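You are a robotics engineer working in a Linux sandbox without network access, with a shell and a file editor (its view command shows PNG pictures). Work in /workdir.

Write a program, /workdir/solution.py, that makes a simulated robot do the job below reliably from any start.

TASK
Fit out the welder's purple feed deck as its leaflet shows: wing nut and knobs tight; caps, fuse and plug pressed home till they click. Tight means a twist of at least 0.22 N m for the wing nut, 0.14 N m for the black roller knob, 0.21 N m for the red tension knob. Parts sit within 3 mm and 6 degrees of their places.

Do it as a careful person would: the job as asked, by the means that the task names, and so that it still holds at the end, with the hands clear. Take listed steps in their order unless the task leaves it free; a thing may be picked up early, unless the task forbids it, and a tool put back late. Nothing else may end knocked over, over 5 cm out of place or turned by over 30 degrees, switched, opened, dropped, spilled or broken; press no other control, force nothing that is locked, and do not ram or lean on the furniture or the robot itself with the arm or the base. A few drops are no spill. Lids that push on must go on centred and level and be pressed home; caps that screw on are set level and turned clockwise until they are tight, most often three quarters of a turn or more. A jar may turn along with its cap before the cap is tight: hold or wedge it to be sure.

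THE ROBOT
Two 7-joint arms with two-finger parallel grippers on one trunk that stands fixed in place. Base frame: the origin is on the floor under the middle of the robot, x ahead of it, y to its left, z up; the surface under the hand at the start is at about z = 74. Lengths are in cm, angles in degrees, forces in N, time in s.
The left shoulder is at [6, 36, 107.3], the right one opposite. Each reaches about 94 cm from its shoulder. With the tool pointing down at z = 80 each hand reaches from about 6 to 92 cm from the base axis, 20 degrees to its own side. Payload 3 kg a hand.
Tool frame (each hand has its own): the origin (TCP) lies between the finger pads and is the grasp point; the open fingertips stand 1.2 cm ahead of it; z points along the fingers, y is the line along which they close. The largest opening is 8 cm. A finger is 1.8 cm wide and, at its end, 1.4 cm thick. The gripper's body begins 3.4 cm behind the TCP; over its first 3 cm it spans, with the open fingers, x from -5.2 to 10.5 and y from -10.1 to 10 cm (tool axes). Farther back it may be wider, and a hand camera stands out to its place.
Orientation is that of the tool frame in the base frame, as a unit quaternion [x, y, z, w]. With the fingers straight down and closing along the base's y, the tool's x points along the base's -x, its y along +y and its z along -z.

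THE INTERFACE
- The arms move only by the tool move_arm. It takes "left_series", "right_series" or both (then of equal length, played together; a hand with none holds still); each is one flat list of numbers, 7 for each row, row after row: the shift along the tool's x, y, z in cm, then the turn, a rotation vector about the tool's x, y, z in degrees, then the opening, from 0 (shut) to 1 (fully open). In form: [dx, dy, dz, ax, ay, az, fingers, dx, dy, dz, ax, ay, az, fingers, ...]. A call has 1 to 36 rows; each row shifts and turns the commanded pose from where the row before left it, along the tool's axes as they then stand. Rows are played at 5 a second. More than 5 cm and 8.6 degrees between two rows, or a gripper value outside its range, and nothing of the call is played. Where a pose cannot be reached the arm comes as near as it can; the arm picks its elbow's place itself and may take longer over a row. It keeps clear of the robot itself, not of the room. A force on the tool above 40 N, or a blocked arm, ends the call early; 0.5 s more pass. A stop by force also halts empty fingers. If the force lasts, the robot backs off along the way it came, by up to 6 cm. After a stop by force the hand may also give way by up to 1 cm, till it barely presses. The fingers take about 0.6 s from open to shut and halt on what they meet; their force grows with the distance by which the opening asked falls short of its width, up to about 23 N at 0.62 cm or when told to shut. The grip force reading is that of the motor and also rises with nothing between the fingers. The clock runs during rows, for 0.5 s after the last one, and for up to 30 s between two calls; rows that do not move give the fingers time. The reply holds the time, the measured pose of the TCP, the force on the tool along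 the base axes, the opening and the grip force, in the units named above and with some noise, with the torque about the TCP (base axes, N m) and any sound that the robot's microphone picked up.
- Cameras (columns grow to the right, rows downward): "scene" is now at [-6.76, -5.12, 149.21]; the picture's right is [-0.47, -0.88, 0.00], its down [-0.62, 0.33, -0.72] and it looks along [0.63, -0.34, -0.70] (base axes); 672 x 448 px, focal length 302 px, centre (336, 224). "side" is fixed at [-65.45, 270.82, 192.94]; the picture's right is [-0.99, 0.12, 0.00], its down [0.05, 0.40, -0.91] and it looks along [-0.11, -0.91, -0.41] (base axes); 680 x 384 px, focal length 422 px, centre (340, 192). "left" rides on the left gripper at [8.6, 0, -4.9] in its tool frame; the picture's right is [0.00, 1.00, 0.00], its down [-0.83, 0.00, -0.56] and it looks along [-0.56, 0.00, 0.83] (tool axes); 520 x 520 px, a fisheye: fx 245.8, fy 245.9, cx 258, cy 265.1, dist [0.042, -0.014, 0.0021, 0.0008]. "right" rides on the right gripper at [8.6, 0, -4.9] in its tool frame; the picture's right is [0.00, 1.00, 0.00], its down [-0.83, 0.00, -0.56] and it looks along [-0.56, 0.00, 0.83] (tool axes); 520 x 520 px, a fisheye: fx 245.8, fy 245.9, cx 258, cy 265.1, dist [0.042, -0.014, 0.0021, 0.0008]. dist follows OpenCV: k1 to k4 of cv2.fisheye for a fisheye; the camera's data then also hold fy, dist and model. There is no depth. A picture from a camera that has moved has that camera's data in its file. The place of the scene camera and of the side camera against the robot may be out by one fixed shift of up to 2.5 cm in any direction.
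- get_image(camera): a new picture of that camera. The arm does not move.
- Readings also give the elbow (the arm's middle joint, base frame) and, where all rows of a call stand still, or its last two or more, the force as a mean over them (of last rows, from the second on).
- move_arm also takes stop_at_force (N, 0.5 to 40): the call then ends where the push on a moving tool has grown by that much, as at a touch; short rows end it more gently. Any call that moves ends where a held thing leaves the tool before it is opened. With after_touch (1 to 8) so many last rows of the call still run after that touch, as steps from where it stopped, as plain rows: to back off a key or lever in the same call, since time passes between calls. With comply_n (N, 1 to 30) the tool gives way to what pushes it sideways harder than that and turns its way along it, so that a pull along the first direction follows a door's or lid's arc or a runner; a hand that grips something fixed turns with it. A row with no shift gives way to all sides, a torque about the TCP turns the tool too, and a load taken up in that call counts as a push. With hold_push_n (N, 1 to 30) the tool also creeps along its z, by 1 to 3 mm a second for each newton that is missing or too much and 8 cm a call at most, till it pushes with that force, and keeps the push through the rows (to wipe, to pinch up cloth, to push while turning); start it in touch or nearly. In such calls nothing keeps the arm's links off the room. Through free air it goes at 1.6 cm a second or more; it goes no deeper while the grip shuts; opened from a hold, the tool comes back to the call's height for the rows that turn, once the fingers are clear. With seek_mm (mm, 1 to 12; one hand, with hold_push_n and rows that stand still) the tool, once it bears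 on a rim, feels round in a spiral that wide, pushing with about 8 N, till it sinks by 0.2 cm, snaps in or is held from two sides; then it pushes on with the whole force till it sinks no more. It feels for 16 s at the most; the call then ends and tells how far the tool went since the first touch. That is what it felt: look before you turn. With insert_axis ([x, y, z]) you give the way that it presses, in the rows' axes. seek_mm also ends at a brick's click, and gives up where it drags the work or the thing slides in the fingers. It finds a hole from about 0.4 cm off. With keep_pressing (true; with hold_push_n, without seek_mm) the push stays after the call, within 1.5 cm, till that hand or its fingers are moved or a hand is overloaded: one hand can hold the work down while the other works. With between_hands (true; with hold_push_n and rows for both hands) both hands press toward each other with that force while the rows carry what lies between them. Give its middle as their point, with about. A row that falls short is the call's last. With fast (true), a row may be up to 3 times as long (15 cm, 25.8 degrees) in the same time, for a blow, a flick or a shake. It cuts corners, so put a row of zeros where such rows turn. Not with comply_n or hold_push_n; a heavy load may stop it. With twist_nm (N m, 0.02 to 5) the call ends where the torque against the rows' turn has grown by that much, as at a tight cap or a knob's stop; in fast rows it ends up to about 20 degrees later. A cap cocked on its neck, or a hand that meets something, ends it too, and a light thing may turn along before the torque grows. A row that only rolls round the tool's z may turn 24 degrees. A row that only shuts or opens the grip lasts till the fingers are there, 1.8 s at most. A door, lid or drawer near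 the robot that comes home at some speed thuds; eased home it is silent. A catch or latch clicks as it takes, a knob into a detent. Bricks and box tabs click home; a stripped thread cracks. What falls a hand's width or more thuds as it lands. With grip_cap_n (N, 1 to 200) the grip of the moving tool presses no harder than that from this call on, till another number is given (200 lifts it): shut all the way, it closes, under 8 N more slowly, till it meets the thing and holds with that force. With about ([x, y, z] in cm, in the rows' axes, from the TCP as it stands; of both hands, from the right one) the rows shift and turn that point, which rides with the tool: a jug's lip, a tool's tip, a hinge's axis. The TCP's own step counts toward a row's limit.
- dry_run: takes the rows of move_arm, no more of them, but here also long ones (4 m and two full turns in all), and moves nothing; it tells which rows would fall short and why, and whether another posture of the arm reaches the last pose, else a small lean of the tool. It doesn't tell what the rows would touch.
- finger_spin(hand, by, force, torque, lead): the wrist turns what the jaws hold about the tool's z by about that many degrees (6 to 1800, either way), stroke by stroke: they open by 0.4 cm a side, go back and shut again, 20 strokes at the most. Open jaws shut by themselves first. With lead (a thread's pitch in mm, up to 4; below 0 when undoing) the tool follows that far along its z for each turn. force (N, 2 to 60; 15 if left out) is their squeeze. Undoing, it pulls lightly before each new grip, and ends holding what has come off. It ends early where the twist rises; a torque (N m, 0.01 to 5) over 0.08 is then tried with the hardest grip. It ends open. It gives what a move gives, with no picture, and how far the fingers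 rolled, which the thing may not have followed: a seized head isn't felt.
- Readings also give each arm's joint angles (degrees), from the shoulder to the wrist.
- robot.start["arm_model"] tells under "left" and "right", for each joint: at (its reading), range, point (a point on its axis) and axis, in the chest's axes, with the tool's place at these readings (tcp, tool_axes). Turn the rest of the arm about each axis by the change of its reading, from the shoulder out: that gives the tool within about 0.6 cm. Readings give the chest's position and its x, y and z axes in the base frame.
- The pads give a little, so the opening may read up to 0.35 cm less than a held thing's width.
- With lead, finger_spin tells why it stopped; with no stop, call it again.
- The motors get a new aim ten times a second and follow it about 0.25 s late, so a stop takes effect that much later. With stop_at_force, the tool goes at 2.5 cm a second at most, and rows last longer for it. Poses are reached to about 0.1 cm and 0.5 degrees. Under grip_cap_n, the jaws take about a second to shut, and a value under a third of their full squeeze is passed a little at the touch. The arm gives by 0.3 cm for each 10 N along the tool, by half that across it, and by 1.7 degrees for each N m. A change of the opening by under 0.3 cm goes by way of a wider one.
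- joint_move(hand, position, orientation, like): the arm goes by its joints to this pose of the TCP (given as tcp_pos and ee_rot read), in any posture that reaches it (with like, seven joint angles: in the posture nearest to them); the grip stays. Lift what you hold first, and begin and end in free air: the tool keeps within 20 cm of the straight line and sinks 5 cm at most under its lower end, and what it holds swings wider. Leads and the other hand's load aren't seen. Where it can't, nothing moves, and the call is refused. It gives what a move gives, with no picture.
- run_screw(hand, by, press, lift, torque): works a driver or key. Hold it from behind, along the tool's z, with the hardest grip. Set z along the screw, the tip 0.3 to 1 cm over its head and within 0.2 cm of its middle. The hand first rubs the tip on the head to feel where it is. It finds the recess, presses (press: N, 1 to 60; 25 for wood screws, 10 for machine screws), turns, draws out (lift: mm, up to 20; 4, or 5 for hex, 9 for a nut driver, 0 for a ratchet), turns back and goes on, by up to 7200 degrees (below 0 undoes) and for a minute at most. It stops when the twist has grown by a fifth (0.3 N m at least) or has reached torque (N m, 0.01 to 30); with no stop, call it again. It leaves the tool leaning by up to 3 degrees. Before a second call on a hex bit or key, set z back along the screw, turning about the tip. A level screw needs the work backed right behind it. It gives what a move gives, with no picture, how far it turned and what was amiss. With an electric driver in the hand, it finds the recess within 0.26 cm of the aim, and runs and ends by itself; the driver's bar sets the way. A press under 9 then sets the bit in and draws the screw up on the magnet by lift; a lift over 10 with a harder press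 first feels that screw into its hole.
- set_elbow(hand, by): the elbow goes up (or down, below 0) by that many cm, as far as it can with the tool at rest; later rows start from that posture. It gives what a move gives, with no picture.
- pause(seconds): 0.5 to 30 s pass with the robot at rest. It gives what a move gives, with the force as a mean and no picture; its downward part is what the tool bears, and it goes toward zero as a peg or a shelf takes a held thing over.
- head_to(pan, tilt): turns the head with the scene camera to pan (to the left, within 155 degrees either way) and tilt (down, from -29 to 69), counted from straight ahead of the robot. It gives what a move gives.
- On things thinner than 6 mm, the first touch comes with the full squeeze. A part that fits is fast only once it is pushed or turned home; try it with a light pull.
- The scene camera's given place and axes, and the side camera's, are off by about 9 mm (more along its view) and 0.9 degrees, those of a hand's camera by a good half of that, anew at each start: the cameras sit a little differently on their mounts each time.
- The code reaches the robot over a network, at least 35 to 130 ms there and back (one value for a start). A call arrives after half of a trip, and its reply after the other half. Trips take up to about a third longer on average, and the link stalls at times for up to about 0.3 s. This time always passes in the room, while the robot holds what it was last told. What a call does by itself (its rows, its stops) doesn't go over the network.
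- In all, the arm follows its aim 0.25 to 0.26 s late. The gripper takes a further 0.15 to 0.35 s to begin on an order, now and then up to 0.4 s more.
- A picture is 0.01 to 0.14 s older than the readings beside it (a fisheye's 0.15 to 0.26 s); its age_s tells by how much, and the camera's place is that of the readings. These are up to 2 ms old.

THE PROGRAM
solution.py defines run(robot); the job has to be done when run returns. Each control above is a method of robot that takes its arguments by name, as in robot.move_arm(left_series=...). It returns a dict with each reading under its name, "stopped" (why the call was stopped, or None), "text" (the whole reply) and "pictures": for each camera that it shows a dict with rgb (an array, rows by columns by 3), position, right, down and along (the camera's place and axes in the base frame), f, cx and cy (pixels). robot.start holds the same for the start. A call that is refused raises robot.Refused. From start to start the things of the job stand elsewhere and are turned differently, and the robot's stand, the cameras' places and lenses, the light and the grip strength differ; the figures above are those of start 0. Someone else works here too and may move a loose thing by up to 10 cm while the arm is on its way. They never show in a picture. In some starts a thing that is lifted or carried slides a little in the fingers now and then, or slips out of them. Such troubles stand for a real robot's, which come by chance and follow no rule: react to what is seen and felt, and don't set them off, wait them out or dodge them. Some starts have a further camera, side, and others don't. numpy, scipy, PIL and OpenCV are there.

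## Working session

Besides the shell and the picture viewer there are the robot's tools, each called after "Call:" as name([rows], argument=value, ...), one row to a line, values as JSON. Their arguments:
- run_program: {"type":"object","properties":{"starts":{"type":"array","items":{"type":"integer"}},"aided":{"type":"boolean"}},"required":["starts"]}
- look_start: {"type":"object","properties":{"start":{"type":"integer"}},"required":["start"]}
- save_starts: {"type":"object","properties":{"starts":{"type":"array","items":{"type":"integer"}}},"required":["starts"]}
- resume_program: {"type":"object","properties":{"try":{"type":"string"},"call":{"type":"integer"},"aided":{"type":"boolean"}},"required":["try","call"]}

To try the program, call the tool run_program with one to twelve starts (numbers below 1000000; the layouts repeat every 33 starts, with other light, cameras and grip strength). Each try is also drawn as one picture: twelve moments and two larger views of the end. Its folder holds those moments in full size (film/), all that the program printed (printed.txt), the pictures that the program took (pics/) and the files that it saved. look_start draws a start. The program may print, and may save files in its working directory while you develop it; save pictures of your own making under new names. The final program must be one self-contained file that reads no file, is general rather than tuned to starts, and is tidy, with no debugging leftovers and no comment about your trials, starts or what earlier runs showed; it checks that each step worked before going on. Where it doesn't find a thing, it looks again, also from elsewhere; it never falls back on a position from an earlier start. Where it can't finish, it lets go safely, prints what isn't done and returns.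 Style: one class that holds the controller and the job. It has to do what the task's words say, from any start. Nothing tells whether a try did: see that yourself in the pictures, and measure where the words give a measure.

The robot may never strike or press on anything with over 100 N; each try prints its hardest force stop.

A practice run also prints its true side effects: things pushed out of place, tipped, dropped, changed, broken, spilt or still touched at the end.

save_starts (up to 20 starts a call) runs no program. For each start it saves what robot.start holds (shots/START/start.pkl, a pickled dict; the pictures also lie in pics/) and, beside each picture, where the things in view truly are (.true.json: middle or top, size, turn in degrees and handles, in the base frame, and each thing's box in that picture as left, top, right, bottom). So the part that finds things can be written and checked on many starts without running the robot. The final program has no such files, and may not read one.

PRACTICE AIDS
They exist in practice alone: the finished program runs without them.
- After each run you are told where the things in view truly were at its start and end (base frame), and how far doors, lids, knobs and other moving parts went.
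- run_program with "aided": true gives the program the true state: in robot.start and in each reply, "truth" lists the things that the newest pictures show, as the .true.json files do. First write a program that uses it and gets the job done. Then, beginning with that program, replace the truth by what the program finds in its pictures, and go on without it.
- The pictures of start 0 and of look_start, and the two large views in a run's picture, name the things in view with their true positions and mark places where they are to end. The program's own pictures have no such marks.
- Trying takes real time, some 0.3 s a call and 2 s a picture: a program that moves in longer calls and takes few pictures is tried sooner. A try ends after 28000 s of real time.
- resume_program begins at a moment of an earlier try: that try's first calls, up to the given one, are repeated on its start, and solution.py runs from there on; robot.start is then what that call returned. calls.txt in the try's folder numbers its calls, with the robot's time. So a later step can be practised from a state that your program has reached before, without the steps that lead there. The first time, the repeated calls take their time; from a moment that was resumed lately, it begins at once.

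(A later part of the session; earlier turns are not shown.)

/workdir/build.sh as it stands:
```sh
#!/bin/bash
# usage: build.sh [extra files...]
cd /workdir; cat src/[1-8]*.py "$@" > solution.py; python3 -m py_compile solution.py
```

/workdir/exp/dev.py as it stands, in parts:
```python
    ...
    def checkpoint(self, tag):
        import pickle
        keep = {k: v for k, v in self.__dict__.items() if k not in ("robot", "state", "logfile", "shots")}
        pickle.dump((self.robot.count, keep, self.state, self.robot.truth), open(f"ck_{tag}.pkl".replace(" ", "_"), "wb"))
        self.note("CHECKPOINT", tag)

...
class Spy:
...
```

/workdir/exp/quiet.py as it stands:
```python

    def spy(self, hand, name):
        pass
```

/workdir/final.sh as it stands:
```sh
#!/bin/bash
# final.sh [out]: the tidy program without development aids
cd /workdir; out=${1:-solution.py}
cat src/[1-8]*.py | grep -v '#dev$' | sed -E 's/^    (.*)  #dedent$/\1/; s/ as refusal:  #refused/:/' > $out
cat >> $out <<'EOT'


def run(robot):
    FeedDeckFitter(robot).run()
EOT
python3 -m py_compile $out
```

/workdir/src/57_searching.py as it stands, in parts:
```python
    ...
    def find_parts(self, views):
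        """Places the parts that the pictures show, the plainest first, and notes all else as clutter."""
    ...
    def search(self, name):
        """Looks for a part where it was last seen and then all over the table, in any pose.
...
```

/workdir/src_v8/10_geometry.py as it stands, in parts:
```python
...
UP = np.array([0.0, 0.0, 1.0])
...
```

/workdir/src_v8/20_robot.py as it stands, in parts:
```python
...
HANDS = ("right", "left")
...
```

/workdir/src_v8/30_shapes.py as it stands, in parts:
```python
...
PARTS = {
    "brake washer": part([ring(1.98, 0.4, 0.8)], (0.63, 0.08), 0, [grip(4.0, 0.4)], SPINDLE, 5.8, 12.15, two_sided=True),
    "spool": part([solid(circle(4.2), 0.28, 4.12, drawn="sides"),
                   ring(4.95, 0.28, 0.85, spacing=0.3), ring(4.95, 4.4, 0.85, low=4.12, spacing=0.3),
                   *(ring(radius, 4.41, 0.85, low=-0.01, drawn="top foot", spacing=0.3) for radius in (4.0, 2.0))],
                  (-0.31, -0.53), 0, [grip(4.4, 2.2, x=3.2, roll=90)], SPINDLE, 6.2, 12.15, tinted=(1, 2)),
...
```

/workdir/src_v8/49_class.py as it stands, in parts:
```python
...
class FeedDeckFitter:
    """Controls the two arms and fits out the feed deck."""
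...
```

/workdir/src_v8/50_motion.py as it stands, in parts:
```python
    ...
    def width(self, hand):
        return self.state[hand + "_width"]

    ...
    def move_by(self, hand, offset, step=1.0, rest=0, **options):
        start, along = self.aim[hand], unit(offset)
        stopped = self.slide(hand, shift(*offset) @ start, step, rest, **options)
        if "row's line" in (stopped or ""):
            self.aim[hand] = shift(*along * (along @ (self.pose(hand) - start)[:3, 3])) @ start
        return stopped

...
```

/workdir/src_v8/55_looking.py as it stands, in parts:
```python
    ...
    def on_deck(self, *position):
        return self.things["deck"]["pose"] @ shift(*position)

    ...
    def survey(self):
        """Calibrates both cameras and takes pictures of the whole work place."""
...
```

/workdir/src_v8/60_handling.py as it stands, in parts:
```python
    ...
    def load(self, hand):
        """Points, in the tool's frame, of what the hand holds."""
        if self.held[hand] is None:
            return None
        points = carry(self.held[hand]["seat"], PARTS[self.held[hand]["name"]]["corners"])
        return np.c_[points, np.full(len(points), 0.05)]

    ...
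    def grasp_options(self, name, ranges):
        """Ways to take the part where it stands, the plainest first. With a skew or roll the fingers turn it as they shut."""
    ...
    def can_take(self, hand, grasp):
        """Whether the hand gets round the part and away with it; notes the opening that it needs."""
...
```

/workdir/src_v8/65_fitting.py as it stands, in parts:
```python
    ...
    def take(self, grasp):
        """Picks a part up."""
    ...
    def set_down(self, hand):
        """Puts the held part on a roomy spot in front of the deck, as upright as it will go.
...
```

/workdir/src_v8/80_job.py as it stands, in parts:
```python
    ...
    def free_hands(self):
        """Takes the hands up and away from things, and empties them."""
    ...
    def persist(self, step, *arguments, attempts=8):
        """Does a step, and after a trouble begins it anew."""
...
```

```bash
cd /workdir; cat src/80_job.py src/65_fitting.py; sed -n 100,135p runs/058_start183/calls.txt | cut -c1-200; cat runs/058_start183/printed.txt | tail -20
```

```text
    # ---- The job ----

    def in_the_way(self, name):
        """A grasp for one of the loose parts that keep the hands from this one; None if it is not they that do."""
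        loose = {other: self.things.pop(other) for other in PARTS
                 if other in self.things and other not in (name, "spool", *self.mounted)}
        grasp = self.any_grasp(name)
        self.things.update(loose)
        if grasp is None:
            return None
        hand = placed(grasp["tool"], hand_points(grasp["opening"]))
        room = {other: (clearance(thing["solids"], thing["pose"], hand[:, :3]) - hand[:, 3]).min() for other, thing in loose.items()}
        return next(filter(None, (self.any_grasp(other) for other in sorted(room, key=room.get) if room[other] < 1)), None)

    def fetch(self, name):
        """Gets the part into a hand from which it can go onto the deck, if need be by first moving it,
        or what stands in its way, elsewhere. Returns that hand; None if the part is found on its seat."""
        for _ in range(8):
            if name not in self.things:
                self.search(name)
                if name == "spool" and off_upright(PARTS[name], self.things[name]["pose"]) > 25:
                    self.check_neighbours(name)
            if self.above_seat(name) < 0.25 and PARTS[name]["fixing"] != "screw":
                return None
            tipping = name == "spool" and self.best_tipping()
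            if tipping:
                self.tip_up(*tipping)
                continue
            grasp = self.direct_grasp(name)
            if grasp is not None:
                self.take(grasp)
                return grasp["hand"]
            grasp = self.any_grasp(name) or self.in_the_way(name)
            if grasp is not None:
                self.take(grasp)
                self.set_down(grasp["hand"])
                self.search(grasp["name"])
                continue
            sweep = self.best_sweep(name)
            if sweep is None:
                self.lose(name)
                self.spurned.clear()
                raise Trouble(f"no hand gets round the {name}")
            self.drag(name, **sweep)
        raise Trouble(f"the {name} cannot be brought upright")

    def fit(self, name):
        spec = PARTS[name]
        hand = self.fetch(name)
        self.heard.clear()
        if hand is None:
            hand = "right"
        elif spec["fixing"] == "screw":
            self.screw(hand, self.insert(hand))
        else:
            self.let_go(hand, self.insert(hand))
        if spec["fixing"] == "click":
            self.press(hand, name)
        self.inspect(hand, name)
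        self.mounted.append(name)

    def keep_tight(self):
        """Looks whether the wing nut has turned since it was tightened, and if so tightens it again."""
        name, spec, tight = "wing nut", PARTS["wing nut"], self.things["wing nut"]["pose"]
        pose, merit = self.pose_on_post(name, tight, self.look_round(carry(tight, [0, 0, spec["height"]]), 15, 2))
        self.note("WINGS", yaw_of(tight), wrap(yaw_of(pose) - yaw_of(tight), 180), merit)  #dev
        if merit < 0.35:
            raise Trouble(f"the {name} is not to be made out")
        if abs(wrap(yaw_of(pose) - yaw_of(tight), 180)) < 3:
            return
        for hand, side in itertools.product(HANDS, (0, 180)):
            tool = tool_pose(carry(tight, spec["grips"][0]["frame"][:3, 3]) + 0.5 * UP, yaw_of(pose) + side)
            self.set_fingers(hand, spec["clear"])
            if self.go(hand, shift(z=HOVER) @ tool, [tool @ turn(z=angle) for angle in range(0, STROKE + 1, 15)]):
                self.move_by(hand, -HOVER * UP, step=0.25, stop_at_force=4)
                return self.tighten(hand, name, tool, 0.0)
        raise Trouble(f"no hand finds a way to the {name}")

    def free_hands(self):
        """Takes the hands up and away from things, and empties them."""
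        for hand in HANDS:
            for _ in range(3):
                if self.room(hand, self.aim[hand]) < 1.5:
                    self.move_by(hand, 2 * UP, stop_at_force=10)
            if self.held[hand] is not None:
                self.set_down(hand)

    def persist(self, step, *arguments, attempts=8):
        """Does a step, and after a trouble begins it anew."""
        self.bumps = 0
        for attempt in range(attempts):
            try:
                if attempt:
                    self.free_hands()
                return step(*arguments)
            except (Trouble, self.robot.Refused) as trouble:
                self.note("TROUBLE", trouble)  #dev
                print(f"Trying again: {trouble}.")
        raise Failure("the troubles do not end")

    def withdraw(self):
        self.free_hands()
        for hand in HANDS:
            self.park(hand)

    def run(self):
        try:
            if "deck" not in self.things:  #dev
                self.find_parts(self.persist(self.survey, attempts=3))  #dedent
                self.checkpoint("surveyed")  #dev
            for name in PARTS:
                if name in self.mounted:  #dev
                    continue  #dev
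                self.persist(self.fit, name)
                self.checkpoint(name)  #dev
            self.persist(self.keep_tight, attempts=3)
            print("All parts are fitted.")
        except Failure as failure:
            self.note("FAILURE", failure)  #dev
            left = [name for name in PARTS if name not in self.mounted] or ["the last check of the wing nut"]
            print(f"Giving up: {failure}. Not done: {', '.join(left)}.")
        try:
            self.persist(self.withdraw, attempts=3)
        except Failure:
            print("The hands could not be taken to their rest.")

    # ---- Taking and setting down ----

    def held_pose(self, hand):
        return self.pose(hand) @ self.held[hand]["seat"]

    def refit(self, name, views, spread=0.4):
        """Corrects the place of a resting part by pictures of it. Returns the share of its edges that match."""
        spec, pose = PARTS[name], self.things[name]["pose"]
        middle = carry(pose, spec["middle"])
        turns = 8 * bool(spec["period"] or 10 < tilt_of(pose) < 170)
        pose, share = fit_edges(spec["solids"], pose, views, [spread, spread, 0, 0, 0, turns], (8, 5, 3, 2, 1.5),
                                self.covers(middle, but=(name,)), axes=shift(*middle))
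        self.note("refit", name, (inverse(self.on_deck()) @ pose)[:3, 3], "moved", gap(pose, self.things[name]["pose"])[0], "yaw", yaw_of(pose), "share", share, "miss", self.true_miss(name, pose))  #dev
        self.add_thing(name, spec["solids"], pose)
        return share

    def close_in(self, hand, name, opening, away, path):
        """Takes the hand to a little away from the start of a path at a part, and has a close look at the part.
        Returns that start, corrected by what is seen."""
        expected = self.things[name]["pose"]
        self.set_fingers(hand, opening)
        if not self.go(hand, shift(*HOVER * away) @ path[0], path):
            self.spurned.append(path[0])
            raise Trouble(f"the {hand} hand finds no way to the {name}")
        if self.refit(name, [self.look(hand)]) < 0.45:
            self.lose(name)
            raise Trouble(f"the {name} is not where it was")
        tool = self.things[name]["pose"] @ inverse(expected) @ path[0]
        if self.hand_slack(tool, opening) < -0.1:
            raise Trouble(f"the {name} has to be reached in another way")
        self.settle(hand, shift(*HOVER * away) @ tool, within=0.08)
        return tool

    def shut(self, hand, gently):
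        """Shuts the fingers; gently where they meet the part askew, so that it turns and is not flicked away."""
        if gently:
            self.set_fingers(hand, 0.0, grip_cap_n=4)
            self.tell(hand, "gentle")  #dev
            self.play(hand, [], rest=8)
            self.tell(hand, "gentle")  #dev
            self.set_fingers(hand, 0.0, grip_cap_n=200)
            self.tell(hand, "gentle")  #dev
        self.set_fingers(hand, 0.0)

    def take(self, grasp):
        """Picks a part up."""
        hand, name = grasp["hand"], grasp["name"]
        lift = LIFT + max(0.0, PARTS[name]["travel"] - self.above_seat(name))
        self.note("TAKE", name, hand, "lean", grasp["lean"], "yaw", split_turn(grasp["tool"])[1], "opening", grasp["opening"], "turns", grasp["turns"])  #dev
        tool = self.close_in(hand, name, grasp["opening"], UP, [grasp["tool"]])
        touched = self.move_by(hand, -HOVER * UP, step=0.25, stop_at_force=4)
        short = (self.pose(hand) - tool)[2, 3]
        if short > 0.35:
            self.tell(hand, "blocked")  #dev
            self.spurned.append(grasp["tool"])
            self.lose(name)
            raise Trouble(f"the fingers met something on their way round the {name}")
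        self.settle(hand, shift(z=(short + 0.05) * bool(touched)) @ tool, within=0.06)
        missed = (inverse(self.pose(hand)) @ tool)[:3, 3] * [1, 0, 1]
        self.shut(hand, gently=grasp["turns"])
        self.tell(hand, "shut", missed)  #dev
        rest = self.things[name]["pose"]
        self.lose(name)
        if self.width(hand) < 0.3 or abs(self.width(hand) + 0.1 - grasp["width"]) > (1.5 if grasp["turns"] else 0.3):
            self.set_fingers(hand, grasp["opening"])
            raise Trouble(f"the fingers did not close on the {name}")
        seat = shift(*missed) @ grasp["seat"]
        self.held[hand] = held = dict(grasp, seat=seat, seen=seat, rest=rest, width=self.width(hand) + 0.1)
        held["seen"] = self.seen_in_hand(hand, self.look(hand), [0.3 if grasp["turns"] else 0.05, 0.05, 0.05, 0, 0, 0])[0]
        if gap(held["seen"], seat)[0] > 0.12:
            held["seat"] = held["seen"]
        self.move_by(hand, lift * UP)

    def seen_in_hand(self, hand, view, spread, slid=0.0):
        """The held part's pose in the tool's frame that fits the picture, and the share of its edges that match.
        The spread counts along level axes, y being the line of the fingers; for a hand on its side, along its own."""
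        held, axes = self.held[hand], view["tool"]
        if abs(axes[2, 1]) < 0.7:
            axes = shift(*axes[:3, 3]) @ turn(z=np.degrees(np.arctan2(-axes[0, 1], axes[1, 1])))
        pose, share = fit_edges(PARTS[held["name"]]["solids"], view["tool"] @ shift(z=slid) @ held["seen"], [view], spread,
                                (10, 6, 4, 3, 2, 1.5), axes=axes)
        seen = inverse(view["tool"]) @ pose
        self.note("hold", held["name"], "moved", seen[:3, 3] - held["seen"][:3, 3], rotation_vector(seen @ inverse(held["seen"])), "share", share, "true-held", self.true_miss(held["name"], view["tool"] @ held["seat"]), level=spread[0] == 0.4)  #dev
        return seen if share > 0.35 else held["seen"], share

    def check_hold(self, hand, view):
        """Notes how the part has slid in the fingers since it was last seen there."""
        held = self.held[hand]
        name = held["name"]
        seen, share = self.seen_in_hand(hand, view, [0.3, 0.1, 0.3, 1, 0, 1] if name == "spool" else [0.01, 0.01, 0.4, 0.2, 0.7, 0])
        doubt, gain, least = (0.6, 0.12, 0.3) if name == "spool" else (0.45, 0.25, 0.62)
        if share < doubt:
            far, merit = max((self.seen_in_hand(hand, view, [0.4, 0.05, 0.4, 0.5, 2, 1], slid)
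                              for slid in np.arange(0, 0.7 + 0.4 * PARTS[name]["radius"], 0.6)), key=lambda fit: fit[1])
            if merit > share + gain and gap(far, held["seen"])[0] > least:
                self.note("FAR SLIDE", far[:3, 3] - held["seen"][:3, 3], merit, self.true_miss(name, view["tool"] @ far))  #dev
                seen = far
        slid, turned = gap(seen, held["seen"])
        if slid > 0.07 or turned > 2 or name in ("spool", "pressure arm"):
            held["seat"], held["seen"] = seen if name == "spool" else seen @ inverse(held["seen"]) @ held["seat"], seen

    def let_go(self, hand, pose):
        """Opens the fingers, notes the part as resting at the pose, and takes the hand away from it."""
        name, level = self.held[hand]["name"], abs(self.aim[hand][2, 2]) < 0.3
        self.held[hand] = None
        self.add_thing(name, PARTS[name]["solids"], pose)
        for _ in range(2):
            self.set_fingers(hand, FULL_OPENING if level else self.width(hand) + 0.6)
            if self.width(hand) < self.opening[hand] + 0.2:
                break
        if level:
            for pose in way_poses(self.aim[hand], self.aim[hand] @ shift(z=-WITHDRAWAL), step=0.3):
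                self.play(hand, [pose], rest=2)
        self.move_by(hand, (HOVER + 2 * level) * UP, step=0.7)

    def lose(self, name):
        self.last_seen[name] = carry(self.things.pop(name)["pose"], PARTS[name]["middle"])

    def openness(self, spot, but=None):
        """How far a spot on the table is from the nearest thing, or from the table's edge."""
        return min((inverse(self.on_deck()) @ [*spot, 1])[0] - TABLE_FRONT,
                   *(clearance(thing["solids"], thing["pose"], spot[None] + 0.4 * UP)[0]
                     for name, thing in self.things.items() if name not in ("table", but)))

    def set_down(self, hand):
        """Puts the held part on a roomy spot in front of the deck, as upright as it will go.
        The spool, which might roll, rather goes back to where it stood, as does a part for which there is no spot."""
        held = self.held[hand]
        name, (tool, tilt) = held["name"], self.righting(held)
        self.note("SET DOWN", name, "tilt", tilt)  #dev
        spec, here = PARTS[name], self.pose(hand)[:3, 3]

        def cost(spot):
            reach = np.hypot(*(spot - self.chain["right"]["points"][0])[:2])
            return 0.05 * np.linalg.norm(spot - here) + 0.25 * abs(reach - 55) - min(self.openness(spot), 9.0 + spec["radius"])

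        spots = [self.on_deck(x, y)[:3, 3] for x in range(-28, -12, 3) for y in range(-18, 34, 3)]
        goals = [shift(*spot) @ turn(z=yaw) @ tool for spot in sorted(spots, key=cost)[:30]
                 for yaw in (0, 45, -45, 90, -90, 135, -135, 180)]
        roomy = (goal for goal in goals if self.hand_slack(goal, held["width"] + 1, ("table",), self.load(hand)) > 0.8)
        back = [held["rest"] @ inverse(held["seat"])]
        for goal in itertools.chain(*(back, roomy) if name == "spool" and not self.has_failed(held["tool"]) else (roomy, back)):
            if self.go(hand, shift(z=HOVER) @ goal, [goal]):
                break
        else:
            raise Trouble(f"there is no spot to set the {name} down")
        floor = carry(goal @ held["seat"], spec["corners"])[:, 2].min()
        self.check_hold(hand, self.look(hand))
        self.move_by(hand, (floor + 0.6 - carry(self.held_pose(hand), spec["corners"])[:, 2].min()) * UP, step=0.5)
        self.feel(hand, -1.2 * UP, force=3)
        pose = self.held_pose(hand)
        self.let_go(hand, pose)
        self.lose(name)
        if abs(pose[2, 2]) < 0.5 and not spec["two_sided"]:
            self.laid[name] = pose[:3, 2]

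    def sweep(self, name, along, length, behind):
        """How the shut fingertips, or one open one, can take a part farthest along a way, from behind it or on its top; or None."""
        corners = carry(self.things[name]["pose"], PARTS[name]["corners"])
        middle = carry(self.things[name]["pose"], PARTS[name]["middle"])
        floor, top, best = corners[:, 2].min(), corners[:, 2].max(), None
        for sides, (lean, roll), yaw in itertools.product(((1, -1), (1,), (-1,)), SLANTS, range(0, 360, 90)):
            opening = FULL_OPENING * (len(sides) == 1)
            tool = turn(z=np.degrees(np.arctan2(along[1], along[0])) + yaw) @ turn(x=roll) @ tool_pose((0, 0, 0), 0, lean)
            tips = carry(tool, np.vstack([(FINGER[:, :3] + [0, opening / 2, 0]) * [1, side, 1] for side in sides]))
            tips = tips[tips[:, 2] < tips[:, 2].min() + (top - floor if behind else 0.05)]
            contact = np.r_[tips.mean(0)[:2], tips[:, 2].min()]
            back = ((tips - contact) @ along).max() + ((middle - corners) @ along).max() + 0.4 if behind else 0.3
            tool = shift(*np.r_[middle[:2], (floor if behind else top) + 0.15] - back * along - contact) @ tool
            hands = [hand for hand in HANDS if not too_far(self.chain[hand], tool)]
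            if not hands or self.has_failed(tool) \
                    or any(self.hand_slack(shift(z=height) @ tool, opening) < 0.09 for height in (0, 1, 2.5, HOVER, 10)):
                continue
            path = list(itertools.takewhile(
                lambda pose: all(self.hand_slack(shift(z=height) @ pose, opening, [name]) > 0.09 for height in (0, HOVER)),
                (shift(*step * along) @ tool for step in range(length + 1))))
            for hand in hands:
                for joints in itertools.islice(self.postures(hand, shift(z=HOVER) @ tool), 2):
                    steps = len(self.trace(hand, joints, path)) - 1
                    if steps > (len(best["path"]) if best else 2):
                        best = {"hand": hand, "opening": opening, "path": path[:steps], "behind": behind}
            if best and len(best["path"]) > length:
                break
        return best

    def is_handy(self, name, way):
        """Whether a hand would get hold of the part if that were shifted by way."""
        thing = self.things[name]
        self.add_thing(name, thing["solids"], shift(*way) @ thing["pose"])
        handy = any(self.can_take(hand, grasp) for grasp in self.grasp_options(name, GRASP_RANGES[0]) for hand in HANDS) \
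            or name == "spool" and self.best_tipping() is not None
        self.things[name] = thing
        return handy

    def best_sweep(self, name):
        """The sweep that is most likely to get a part out into the open and within reach; None if there is none."""
        corners = carry(self.things[name]["pose"], PARTS[name]["corners"])
        foot = np.r_[corners.mean(0)[:2], corners[:, 2].min()]
        body = np.c_[corners + 0.1 * UP, np.zeros(len(corners))]
        least = min(0.0, self.slack(body, [name])) - 0.1

        def cost(way):
            reach = min(np.hypot(*(foot + way - self.chain[hand]["points"][0])[:2]) for hand in HANDS)
            return 0.7 * max(0.0, reach - 72) - min(self.openness(foot + way, name), 8.0) + 0.1 * np.linalg.norm(way)

        ways, sweeps = [], []
        for along in np.c_[circle(1.0), np.zeros(24)]:
            free = itertools.takewhile(lambda length: self.slack(placed(shift(*length * along), body), [name]) > least, range(1, 11))
            ways += sorted(((cost(length * along), length, along) for length in free if length > 2), key=lambda way: way[0])[:1]
        for behind, (_, length, along) in itertools.product((True, False), sorted(ways, key=lambda way: way[0])[:12]):
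            sweep = self.sweep(name, along, length, behind)
            if sweep is not None:
                way = (sweep["path"][-1] - sweep["path"][0])[:3, 3]
                if self.is_handy(name, way):
                    return sweep
                sweeps.append((cost(way) - 0.5 * behind, sweep))
        return min(sweeps, key=lambda sweep: sweep[0], default=(0, None))[1]

    def drag(self, name, hand, opening, path, behind):
        """Draws a part that no hand gets round to a better place."""
        way = (path[-1] - path[0])[:3, 3]
        self.note("DRAG", name, hand, opening, way, behind, *split_turn(path[0]))  #dev
        tool = self.close_in(hand, name, opening, UP, path)
        self.spurned.append(tool)
        self.lose(name)
        self.move_by(hand, (0.5 - HOVER) * UP, step=0.25, stop_at_force=4)
        if self.pose(hand)[2, 3] < tool[2, 3] + 0.7:
            self.settle(hand, shift(z=0.5) @ tool, within=0.08)
            self.feel(hand, -1.0 * UP, force=4)
            self.tell(hand, "touched", self.pose(hand)[2, 3] - tool[2, 3])  #dev
            if name == "spool" and not behind:
                start = self.aim[hand]
                self.play(hand, [start] * 8 + way_poses(start, shift(*way) @ start, step=0.4), hold_push_n=14,
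                          insert_axis=(-start[2, :3]).tolist())
            else:
                self.move_by(hand, (0.3 if behind else -0.15) * UP)
                self.move_by(hand, way, step=0.3, stop_at_force=12)
            self.last_seen[name] = self.last_seen[name] + (self.pose(hand) - tool)[:3, 3] * [1, 1, 0]
            self.tell(hand, "dragged", self.pose(hand)[2, 3] - tool[2, 3])  #dev
            self.move_by(hand, -0.3 * behind * unit(way))
        self.move_by(hand, HOVER * UP, step=0.7)

    def tipping_ways(self):
        """Yields the ways in which the fingertips can lift the lying spool by its upper flange till it stands on its rim:
        what speaks against each, and the tool's path."""
        spec, pose = PARTS["spool"], self.things["spool"]["pose"]
        lying = pose @ shift(*spec["middle"]) @ turn(x=180 * (pose[2, 2] < 0))
        rims = np.c_[spec["corners"] - spec["middle"], np.zeros(len(spec["corners"]))]
        lowest, least = carry(lying, rims[:, :3])[:, 2].min(), min(0.0, self.slack(placed(lying, rims), ["spool"])) - 0.15
        for yaw, steep in itertools.product(range(0, 360, 15), (30, 40, 50)):
            start = lying @ turn(z=yaw)
            pivot = carry(start, [-spec["radius"], 0, -spec["height"] / 2])
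            if pivot[2] > lowest + 0.7:
                continue
            raised = np.degrees(np.arcsin(start[2, 0]))
            stages = {angle: turn_at(pivot, *-angle * unit(start[:3, 1] * [1, 1, 0])) @ start
                      for angle in np.linspace(0, 84 - raised, 29)}
            path = [stage @ facing((3.45, 0, 1.7 - 0.8 * np.tan(np.radians(slant))), (0.9, 0, FINGERTIP), 0, slant - 90)
                    for angle, stage in stages.items() for slant in [max(0.0, steep - angle)]]
            ends = [pose @ shift(z=-back) for pose in (path[0], path[-1]) for back in (HOVER / 2, HOVER)]
            standing = turn_at(pivot, *(raised - 90) * unit(start[:3, 1] * [1, 1, 0])) @ start
            if not self.has_failed(path[0]) and all(self.hand_slack(pose, FORK, ["spool"]) > 0.3 for pose in path[::4] + ends) \
                    and all(self.slack(placed(stage, rims), ["spool", "table"]) > least for stage in (*list(stages.values())[::7], standing)):
                room = self.openness(np.r_[standing[:2, 3], pivot[2] + 1], "spool")
                yield steep / 10 + 3 * (pivot[2] - lowest) - min(room, 8.0) / 2 + abs(wrap(split_turn(path[0])[1])) / 60, path

    def best_tipping(self):
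        """A hand that can stand the spool on its rim, and its path; None if there is none or the spool does not lie."""
        if off_upright(PARTS["spool"], self.things["spool"]["pose"]) > 25:
            for (_, path), hand in itertools.product(sorted(self.tipping_ways(), key=lambda way: way[0]), HANDS):
                if any(self.can_follow(hand, joints, path) for joints in self.postures(hand, path[0] @ shift(z=-HOVER))):
                    return hand, path
        return None

    def tip_up(self, hand, path):
        """Stands the spool on its rim, since the fingers do not get round it while it lies."""
        self.note("TIP UP", hand, *split_turn(path[0]))  #dev
        tool = self.close_in(hand, "spool", FORK, -path[0][:3, 2], path)
        self.spurned.append(path[0])
        self.lose("spool")
        self.slide(hand, tool, step=0.25, stop_at_force=5)
        self.spy(hand, "spool")  #dev
        if gap(self.pose(hand), tool)[0] < 0.6:
            self.play(hand, [tool @ inverse(path[0]) @ pose for pose in path], rest=3, stop_at_force=15)
            self.spy(hand, "spool")  #dev
        self.slide(hand, self.aim[hand] @ shift(z=-HOVER), step=0.4)
100 186.5 s move_arm
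101 186.6 s get_image
102 187.5 s move_arm
103 189.0 s move_arm
104 189.8 s move_arm
105 190.7 s move_arm
106 193.6 s move_arm
107 195.0 s move_arm
108 196.8 s move_arm
109 197.7 s move_arm
110 197.8 s get_image
111 199.9 s move_arm
112 200.7 s move_arm
113 200.8 s get_image
114 203.6 s move_arm
115 204.4 s move_arm
116 204.5 s get_image
117 207.8 s move_arm
118 208.6 s move_arm
119 208.7 s get_image
120 211.5 s move_arm
121 212.3 s move_arm
122 212.4 s get_image
123 216.8 s move_arm
124 217.8 s move_arm
125 218.7 s move_arm
126 218.8 s get_image
127 223.3 s move_arm
128 228.1 s joint_move
129 229.1 s move_arm
130 230.0 s move_arm
131 230.1 s get_image
132 233.6 s move_arm
133 234.5 s move_arm
134 234.6 s get_image
135 236.7 s move_arm
Trying again: the brake washer is not on its seat.
Giving up: the brake washer is not to be found. Not done: brake washer, spool, spool washer, collar, wing nut, drive roller, black knob, inlet guide, outlet guide, pressure arm, idler bearing, green cap, yellow cap, red knob, fuse, plug.
```

```bash
cd /workdir; cat > exp/r13.py <<'EOF'


def run(robot):
    import pickle, traceback
    first = pickle.load(open("/workdir/shots/183/start.pkl", "rb"))
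    for k in ("arm_model", "chest position", "chest axes"): robot.start.setdefault(k, first[k])
    j = FeedDeckFitter(Spy(robot))
    j.move_by("right", 14 * UP, step=3)
    j.find_parts(j.survey())
    j.things.pop("brake washer", None)
    j.last_seen["brake washer"] = (j.on_deck() @ PARTS["brake washer"]["seat"])[:3, 3]
    j.checkpoint("begin")
    try:
        j.persist(j.fit, "brake washer", attempts=4); print("washer done")
    except Exception: traceback.print_exc()
    for name, skew in (("inlet guide", 40), ("outlet guide", 30)):
        try:
            j.free_hands()
            if name not in j.things: j.search(name)
            g = next(dict(g, hand=h) for g in j.grasp_options(name, (15, (30, 15), (0.5, -0.5), (skew, -skew), (30, -30))) for h in HANDS if j.can_take(h, g))
            j.take(g); print(name, "held", j.width(g["hand"]), g["width"])
            j.set_down(g["hand"])
        except Exception as e: print(name, repr(e))
EOF
./build.sh exp/quiet.py exp/dev.py exp/r13.py; diff <(cat v/src_v8/[1-8]*.py 2>/dev/null || cat src_v8/[1-8]*.py) <(cat src/[1-8]*.py)
```

```text
1680c1680,1686
<         return pose, merit * (merit > LIKELY)
---
>         if merit > LIKELY or spec["fixing"] != "loose" or spec["period"]:
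>             return pose, merit * (merit > LIKELY)
>         if spec["travel"] > 3:
>             views = self.look_round(spot + (spec["travel"] - 1) * UP, 14 + spec["radius"], 3)
>         pose, merit = self.pose_cocked(name, seat, views)
>         self.note("COCKED", name, (pose - seat)[:3, 3], tilt_of(pose), merit, self.true(name), self.true_miss(name, pose))  #dev
>         return pose, merit if merit > SURE else LIKELY * (merit > LIKELY)
1694a1701,1714
>         return pose, share * min(1.0, hue_share(spec, pose, views, covers) / 0.55)
> 
>     def pose_cocked(self, name, seat, views):
>         """The same for a round part that has stuck at a slant on its post."""
>         spec, covers = PARTS[name], self.covers(seat[:3, 3], but=(name,))
>         offsets = np.array(list(itertools.product((-0.15, 0, 0.15), (-0.15, 0, 0.15), np.arange(-0.4, 0.5, 0.2))))
>         options = []
>         for height, axis, slant in itertools.product(np.arange(spec["travel"], 0, -1.0), circle(1.0)[::3], (8, 18)):
>             pose = shift(z=height) @ turn_at(carry(seat, spec["middle"]), *slant * axis, 0) @ seat
>             scores = edge_scores(spec["solids"], pose, offsets, views, covers)
>             options.append((scores.max(), shift(*offsets[scores.argmax()]) @ pose))
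>         pose, share = max((fit_edges(spec["solids"], pose, views, [0.1, 0.1, 0.1, 5, 5, 0], (5, 3, 2, 1.5), covers,
>                                      axes=shift(*carry(pose, spec["middle"])))
>                            for _, pose in sorted(options, key=lambda option: -option[0])[:3]), key=lambda fit: fit[1])
```

Call:
resume_program(try="058_start183", call=116, aided=true)

```text
start 183: the program ran to its end; ended at 781 s after 304 calls; force stops 0; side effects: none; picture: runs/060_start183/film.png
truly, at the start (base frame, cm): brake washer middle [53.2, -1.5, 75.5], turned -90.0 degrees; blue wire spool middle [59.3, -5.5, 79.5], turned -90.0 degrees; spool washer middle [52.8, -7.4, 75.5], turned -87.0 degrees; spool collar middle [73.3, -17.8, 74.7], turned -56.0 degrees; drive roller middle [43.7, -42.7, 74.6], turned 137.0 degrees; inlet guide middle [92.5, -55.2, 75.6], turned 11.0 degrees; outlet guide middle [55.2, -55.0, 75.6], turned 78.0 degrees; pressure arm middle [74.2, -34.9, 75.3], turned 85.0 degrees; idler bearing middle [60.8, -61.7, 74.4], turned -122.0 degrees; wing nut middle [70.6, -11.4, 75.2], turned -85.0 degrees; black roller knob middle [38.7, -52.3, 74.9], turned -15.0 degrees; yellow bearing cap middle [62.1, -56.6, 74.6], turned 141.0 degrees; green pivot cap middle [65.3, -49.1, 74.6], turned 175.0 degrees; red tension knob middle [69.5, -64.6, 75.3], turned 67.0 degrees; orange fuse middle [59.5, -50.8, 75.3], turned -153.0 degrees; polarity plug middle [40.9, -57.9, 75.8], turned 18.0 degrees
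truly, at the end (base frame, cm): brake washer middle [60.2, -22.8, 80.0], turned 128.0 degrees; blue wire spool middle [59.3, -5.5, 79.5], turned -90.0 degrees; spool washer middle [52.8, -7.4, 75.5], turned -87.0 degrees; spool collar middle [73.3, -17.8, 74.7], turned -56.0 degrees; drive roller middle [43.7, -42.7, 74.6], turned 137.0 degrees; inlet guide middle [39.5, 0.5, 75.6], turned -65.0 degrees; outlet guide middle [35.1, 6.5, 75.6], turned 88.0 degrees; pressure arm middle [74.2, -34.9, 75.3], turned 85.0 degrees; idler bearing middle [60.8, -61.7, 74.4], turned -122.0 degrees; wing nut middle [70.6, -11.4, 75.2], turned -85.0 degrees; black roller knob middle [38.7, -52.3, 74.9], turned -15.0 degrees; red tension knob middle [69.5, -64.6, 75.3], turned 67.0 degrees; orange fuse middle [59.5, -50.8, 75.3], turned -153.0 degrees; polarity plug middle [40.9, -57.9, 75.8], turned 18.0 degrees; stop pin middle [52.7, 10.6, 76.9], turned -90.0 degrees; stop pin middle [52.7, 15.8, 76.9], turned -90.0 degrees
washer done
inlet guide held 1.25 1.3
outlet guide held 1.24 1.3
```

```bash
cd /workdir; grep -v "^   sight\|FOUND" runs/060_start183/log.txt | cut -c1-220 | tail -60
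```

```text
[172] 531.8 SEARCH brake washer [17.99 28.01  0.98] 19 0.18 (0, (array([-14.18, -30.32,  11.8 ]), 33)) (array([ 0.31,  8.05, 10.38]), 144.0, 33)
[176] 540.8 picture 45 right [ 45.32 -38.83  89.39] yaw 0.12 tip 12.29
[181] 548.5 picture 46 right [ 50.55 -38.85  84.98] yaw -0.12 tip 35.89
[181] 548.5 SEARCH brake washer [-22.    -8.01   0.98] 19 0.00 False (array([ 0.31,  8.05, 10.38]), 144.0, 33)
[185] 555.7 picture 47 left [45.25 -2.94 89.26] yaw 0.35 tip 12.17
[188] 558.6 picture 48 left [35.45 -3.05 91.04] yaw 0.35 tip 23.90
[188] 558.6 SEARCH brake washer [-22.01  27.99   0.98] 19 0.00 False (array([ 0.31,  8.05, 10.38]), 144.0, 33)
[194] 571.2 picture 49 right [ 65.78 -38.4   89.61] yaw 0.00 tip 11.93
[194] 571.2 LEAP [ -2.3  27.    0.2 105.9  -0.6  59.   -1.8] [array([ 38.17,  28.15, -46.67, 101.75,  19.62,  71.75, -15.46]), array([ 58.15,  59.11, -82.86,  98.51,  53.03,  89.36, -34.9 ])] [ 65.78 -38.45  98.  ]
[200] 581.7 picture 50 right [ 58.82 -38.54  92.22] yaw -0.23 tip 23.90
[205] 589.5 picture 51 right [ 58.51 -39.03  92.31] yaw -59.58 tip 24.13
[205] 589.5 SEARCH brake washer [-1.5 -7.5  6.2] 14 0.01 (0, (array([-0.39, 22.44,  6.58]), 33)) (array([ 0.31,  8.05, 10.38]), 144.0, 33)
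[208] 605.6 picture 52 right [ 66.44 -55.05  89.43] yaw 30.31 tip 11.92
[212] 611.6 picture 53 right [ 57.63 -57.84  91.12] yaw -30.35 tip 24.05
[212] 611.6 SEARCH brake washer [  0.01 -28.     0.98] 19 0.00 False (array([ 0.31,  8.05, 10.38]), 144.0, 33)
[216] 618.2 picture 54 right [ 77.68 -51.36  89.37] yaw 89.92 tip 11.85
[220] 624.6 picture 55 right [ 75.64 -57.86  91.15] yaw -30.12 tip 24.15
[220] 624.6 SEARCH brake washer [ 18.01 -27.99   0.98] 19 0.00 False (array([ 0.31,  8.05, 10.38]), 144.0, 33)
[223] 629.5 picture 56 right [ 44.3  -55.03  89.38] yaw 29.94 tip 11.89
[228] 637.0 picture 57 right [ 44.98 -46.33  82.17] yaw 59.99 tip 48.40
[228] 637.0 SEARCH brake washer [-21.99 -28.01   0.98] 19 0.00 False (array([ 0.31,  8.05, 10.38]), 144.0, 33)
[228] 637.0 TAKE brake washer right lean 0 yaw 31.02 opening 5.24 turns False
[232] 650.2 picture 58 right [ 59.98 -22.8   90.44] yaw 30.96 tip 0.41
[232] 650.2 refit brake washer [ 0.52  8.2  11.72] moved 0.01 yaw -2.08 share 0.66 miss (array([-0.12, -0.11,  0.09]), 33)
[237] 658.7 shut [-0.    0.    0.04] | at [ 0.36  8.07 12.61] yaw 30.49 F [ 0.15 -0.3  -0.11] T [0.05 0.01 0.03] w 3.92 20.70 None 
[239] 659.5 picture 59 right [ 60.05 -22.88  86.63] yaw 30.49 tip 0.11
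[239] 659.5 hold brake washer moved [-0.05  0.04 -0.04] [-0.  0.  0.] share 0.59 true-held (array([-0.13, -0.07,  0.19]), 32)
[241] 664.1 seating 2.80 15.02
[243] 665.0 picture 60 right [ 60.39 -22.65  88.25] yaw 15.03 tip 27.69
[243] 665.0 hold brake washer moved [-0.06 -0.    0.11] [ 0.01 -0.1   0.01] share 0.56 true-held (array([-0.05,  0.02,  0.23]), 5)
[243] 665.0 deck seen off [-0.   -0.01] 0.00 0.91
[247] 668.8 over () [-0.02  0.01  6.66] | at [ 0.72  8.28 13.46] yaw 15.14 F [0.1 0.  0.2] T [-0.01 -0.02 -0.01] w 3.92 20.80 None 
[248] 675.6 down False height 2.79 of 6.35 | at [0.77 8.27 9.59] yaw 15.14 F [-1.3 -0.2 -0.2] T [0.01 0.01 0.01] w 3.92 20.80 None 
[252] 680.1 picture 61 right [ 60.48 -22.7   87.67] yaw 15.14 tip 27.42
[252] 680.1 DONE brake washer 0.12 0.87 (array([ 0.01, -0.05, -0.02]), 0)
[252] 680.1 TAKE inlet guide right lean 30 yaw 59.51 opening 4.14 turns True
[257] 690.5 picture 62 right [ 91.92 -55.27  81.25] yaw 59.81 tip 41.03
[257] 690.5 refit inlet guide [ 32.73 -24.25  -0.02] moved 0.04 yaw 11.01 share 0.77 miss (array([ 0.08, -0.01, -0.05]), 0)
[262] 701.6 gentle | at [ 32.1  -24.42   3.41] yaw 59.22 F [0.11 0.21 0.05] T [-0.01 -0.01 -0.01] w 1.27 5.00 None 
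[263] 703.8 gentle | at [ 32.1  -24.42   3.41] yaw 59.22 F [-0.04  0.09 -0.13] T [0.   0.03 0.01] w 1.27 5.50 None 
[264] 705.1 gentle | at [ 32.1  -24.43   3.41] yaw 59.22 F [-0.05  0.32 -0.19] T [-0.03 -0.03  0.01] w 1.25 18.50 None 
[265] 706.4 shut [-0.02  0.    0.02] | at [ 32.1  -24.42   3.41] yaw 59.22 F [-0.08 -0.25  0.09] T [ 0.01  0.   -0.03] w 1.25 18.80 None 
[267] 707.2 picture 63 right [ 91.8  -55.36  77.43] yaw 59.22 tip 41.70
[267] 707.2 hold inlet guide moved [0.05 0.02 0.06] [-0. -0.  0.] share 0.38 true-held (array([ 0.54,  0.44, -0.14]), 31)
[268] 709.0 SET DOWN inlet guide tilt 0.00
[268] 709.0 LEAP [-27.6  77.9  26.9  51.8  -4.1  17.1 -85.6] [array([ 51.91,  -6.31, -22.56, 151.92, -35.6 ,  24.53,  39.87]), array([110.73,   4.79, -65.98, 145.88, -40.  ,  31.06,  91.29]), array([130.57,  42.21, -70.2
[275] 725.7 picture 64 right [37.24  2.31 81.57] yaw -45.32 tip 30.13
[275] 725.7 hold inlet guide moved [ 0.1  -0.    0.12] [ 0.02  0.37 -0.02] share 0.60 true-held (array([ 0.59, -0.53, -0.73]), 2)
[279] 732.6 TAKE outlet guide right lean 15 yaw 103.59 opening 4.53 turns True
[286] 748.3 picture 65 right [ 55.38 -54.44  81.36] yaw 103.39 tip 33.22
[286] 748.3 refit outlet guide [ -4.58 -23.92  -0.02] moved 0.13 yaw 76.71 share 0.62 miss (array([ 0.09, -0.12, -0.05]), 0)
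[290] 757.3 gentle | at [ -4.34 -23.31   3.3 ] yaw 102.79 F [ 0.04 -0.02  0.79] T [ 0.    0.   -0.02] w 1.87 3.80 None 
[291] 759.6 gentle | at [ -4.34 -23.31   3.3 ] yaw 102.79 F [0.1  0.12 2.91] T [ 0.01 -0.01 -0.01] w 1.86 3.80 None 
[292] 761.6 gentle | at [ -4.38 -23.35   3.3 ] yaw 102.62 F [0.2  0.03 3.32] T [ 0.02  0.05 -0.03] w 1.24 19.70 None 
[293] 763.0 shut [ 0.03  0.   -0.03] | at [ -4.37 -23.36   3.3 ] yaw 102.62 F [-0.12  0.38  3.28] T [-0.01  0.04  0.05] w 1.24 19.70 None 
[295] 763.8 picture 66 right [ 55.33 -54.31  77.32] yaw 102.62 tip 33.46
[295] 763.8 hold outlet guide moved [0.12 0.06 0.02] [-0. -0.  0.] share 0.55 true-held (array([-0.05, -0.23, -0.13]), 32)
[296] 765.5 SET DOWN outlet guide tilt 0.00
[300] 773.5 picture 67 right [38.32  2.02 81.32] yaw 0.23 tip 15.06
[300] 773.5 hold outlet guide moved [-0.   -0.   -0.02] [-0.05  0.04  0.01] share 0.68 true-held (array([-0.07, -0.07, -0.05]), 3)
```

View /workdir/runs/060_start183/film.png

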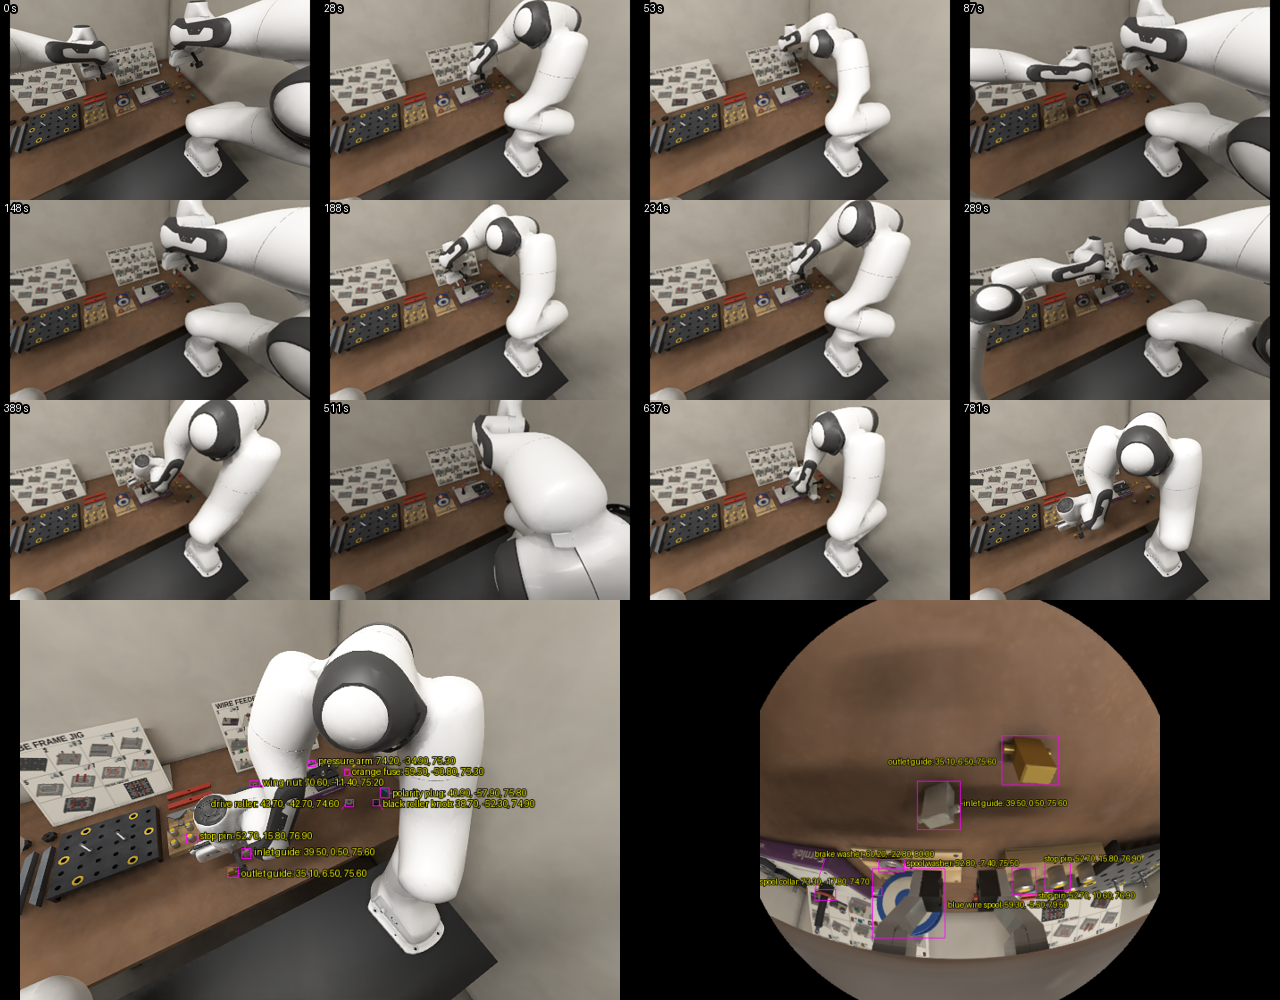

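```bash
cd /workdir; grep "COCKED\|POST" runs/060_start183/log.txt | cut -c1-250; grep -n "^SURE\|^LIKELY" src/*.py; ./final.sh; cp solution.py v/final_e.py; diff v/final_d.py v/final_e.py; grep -n "dev\b\|self.note(\|self.tell\|checkpoint\|self.spy\|truth\|open(" solution.py | head
```

```text
[82] 367.8 POST brake washer 6.09 0.22 (array([ 0.31,  8.05, 10.38]), 144.0, 33)
[92] 383.8 COCKED brake washer [0.   0.   5.92] 27.41 0.66 (array([ 0.31,  8.05, 10.38]), 144.0, 33) (array([-0.11, -0.11,  0.09]), 33)
src/45_finding.py:6:SURE, LIKELY = 0.7, 0.5
1659c1659,1664
<         return pose, merit * (merit > LIKELY)
---
>         if merit > LIKELY or spec["fixing"] != "loose" or spec["period"]:
>             return pose, merit * (merit > LIKELY)
>         if spec["travel"] > 3:
>             views = self.look_round(spot + (spec["travel"] - 1) * UP, 14 + spec["radius"], 3)
>         pose, merit = self.pose_cocked(name, seat, views)
>         return pose, merit if merit > SURE else LIKELY * (merit > LIKELY)
1673a1679,1692
>         return pose, share * min(1.0, hue_share(spec, pose, views, covers) / 0.55)
> 
>     def pose_cocked(self, name, seat, views):
>         """The same for a round part that has stuck at a slant on its post."""
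>         spec, covers = PARTS[name], self.covers(seat[:3, 3], but=(name,))
>         offsets = np.array(list(itertools.product((-0.15, 0, 0.15), (-0.15, 0, 0.15), np.arange(-0.4, 0.5, 0.2))))
>         options = []
>         for height, axis, slant in itertools.product(np.arange(spec["travel"], 0, -1.0), circle(1.0)[::3], (8, 18)):
>             pose = shift(z=height) @ turn_at(carry(seat, spec["middle"]), *slant * axis, 0) @ seat
>             scores = edge_scores(spec["solids"], pose, offsets, views, covers)
>             options.append((scores.max(), shift(*offsets[scores.argmax()]) @ pose))
>         pose, share = max((fit_edges(spec["solids"], pose, views, [0.1, 0.1, 0.1, 5, 5, 0], (5, 3, 2, 1.5), covers,
>                                      axes=shift(*carry(pose, spec["middle"])))
>                            for _, pose in sorted(options, key=lambda option: -option[0])[:3]), key=lambda fit: fit[1])
```

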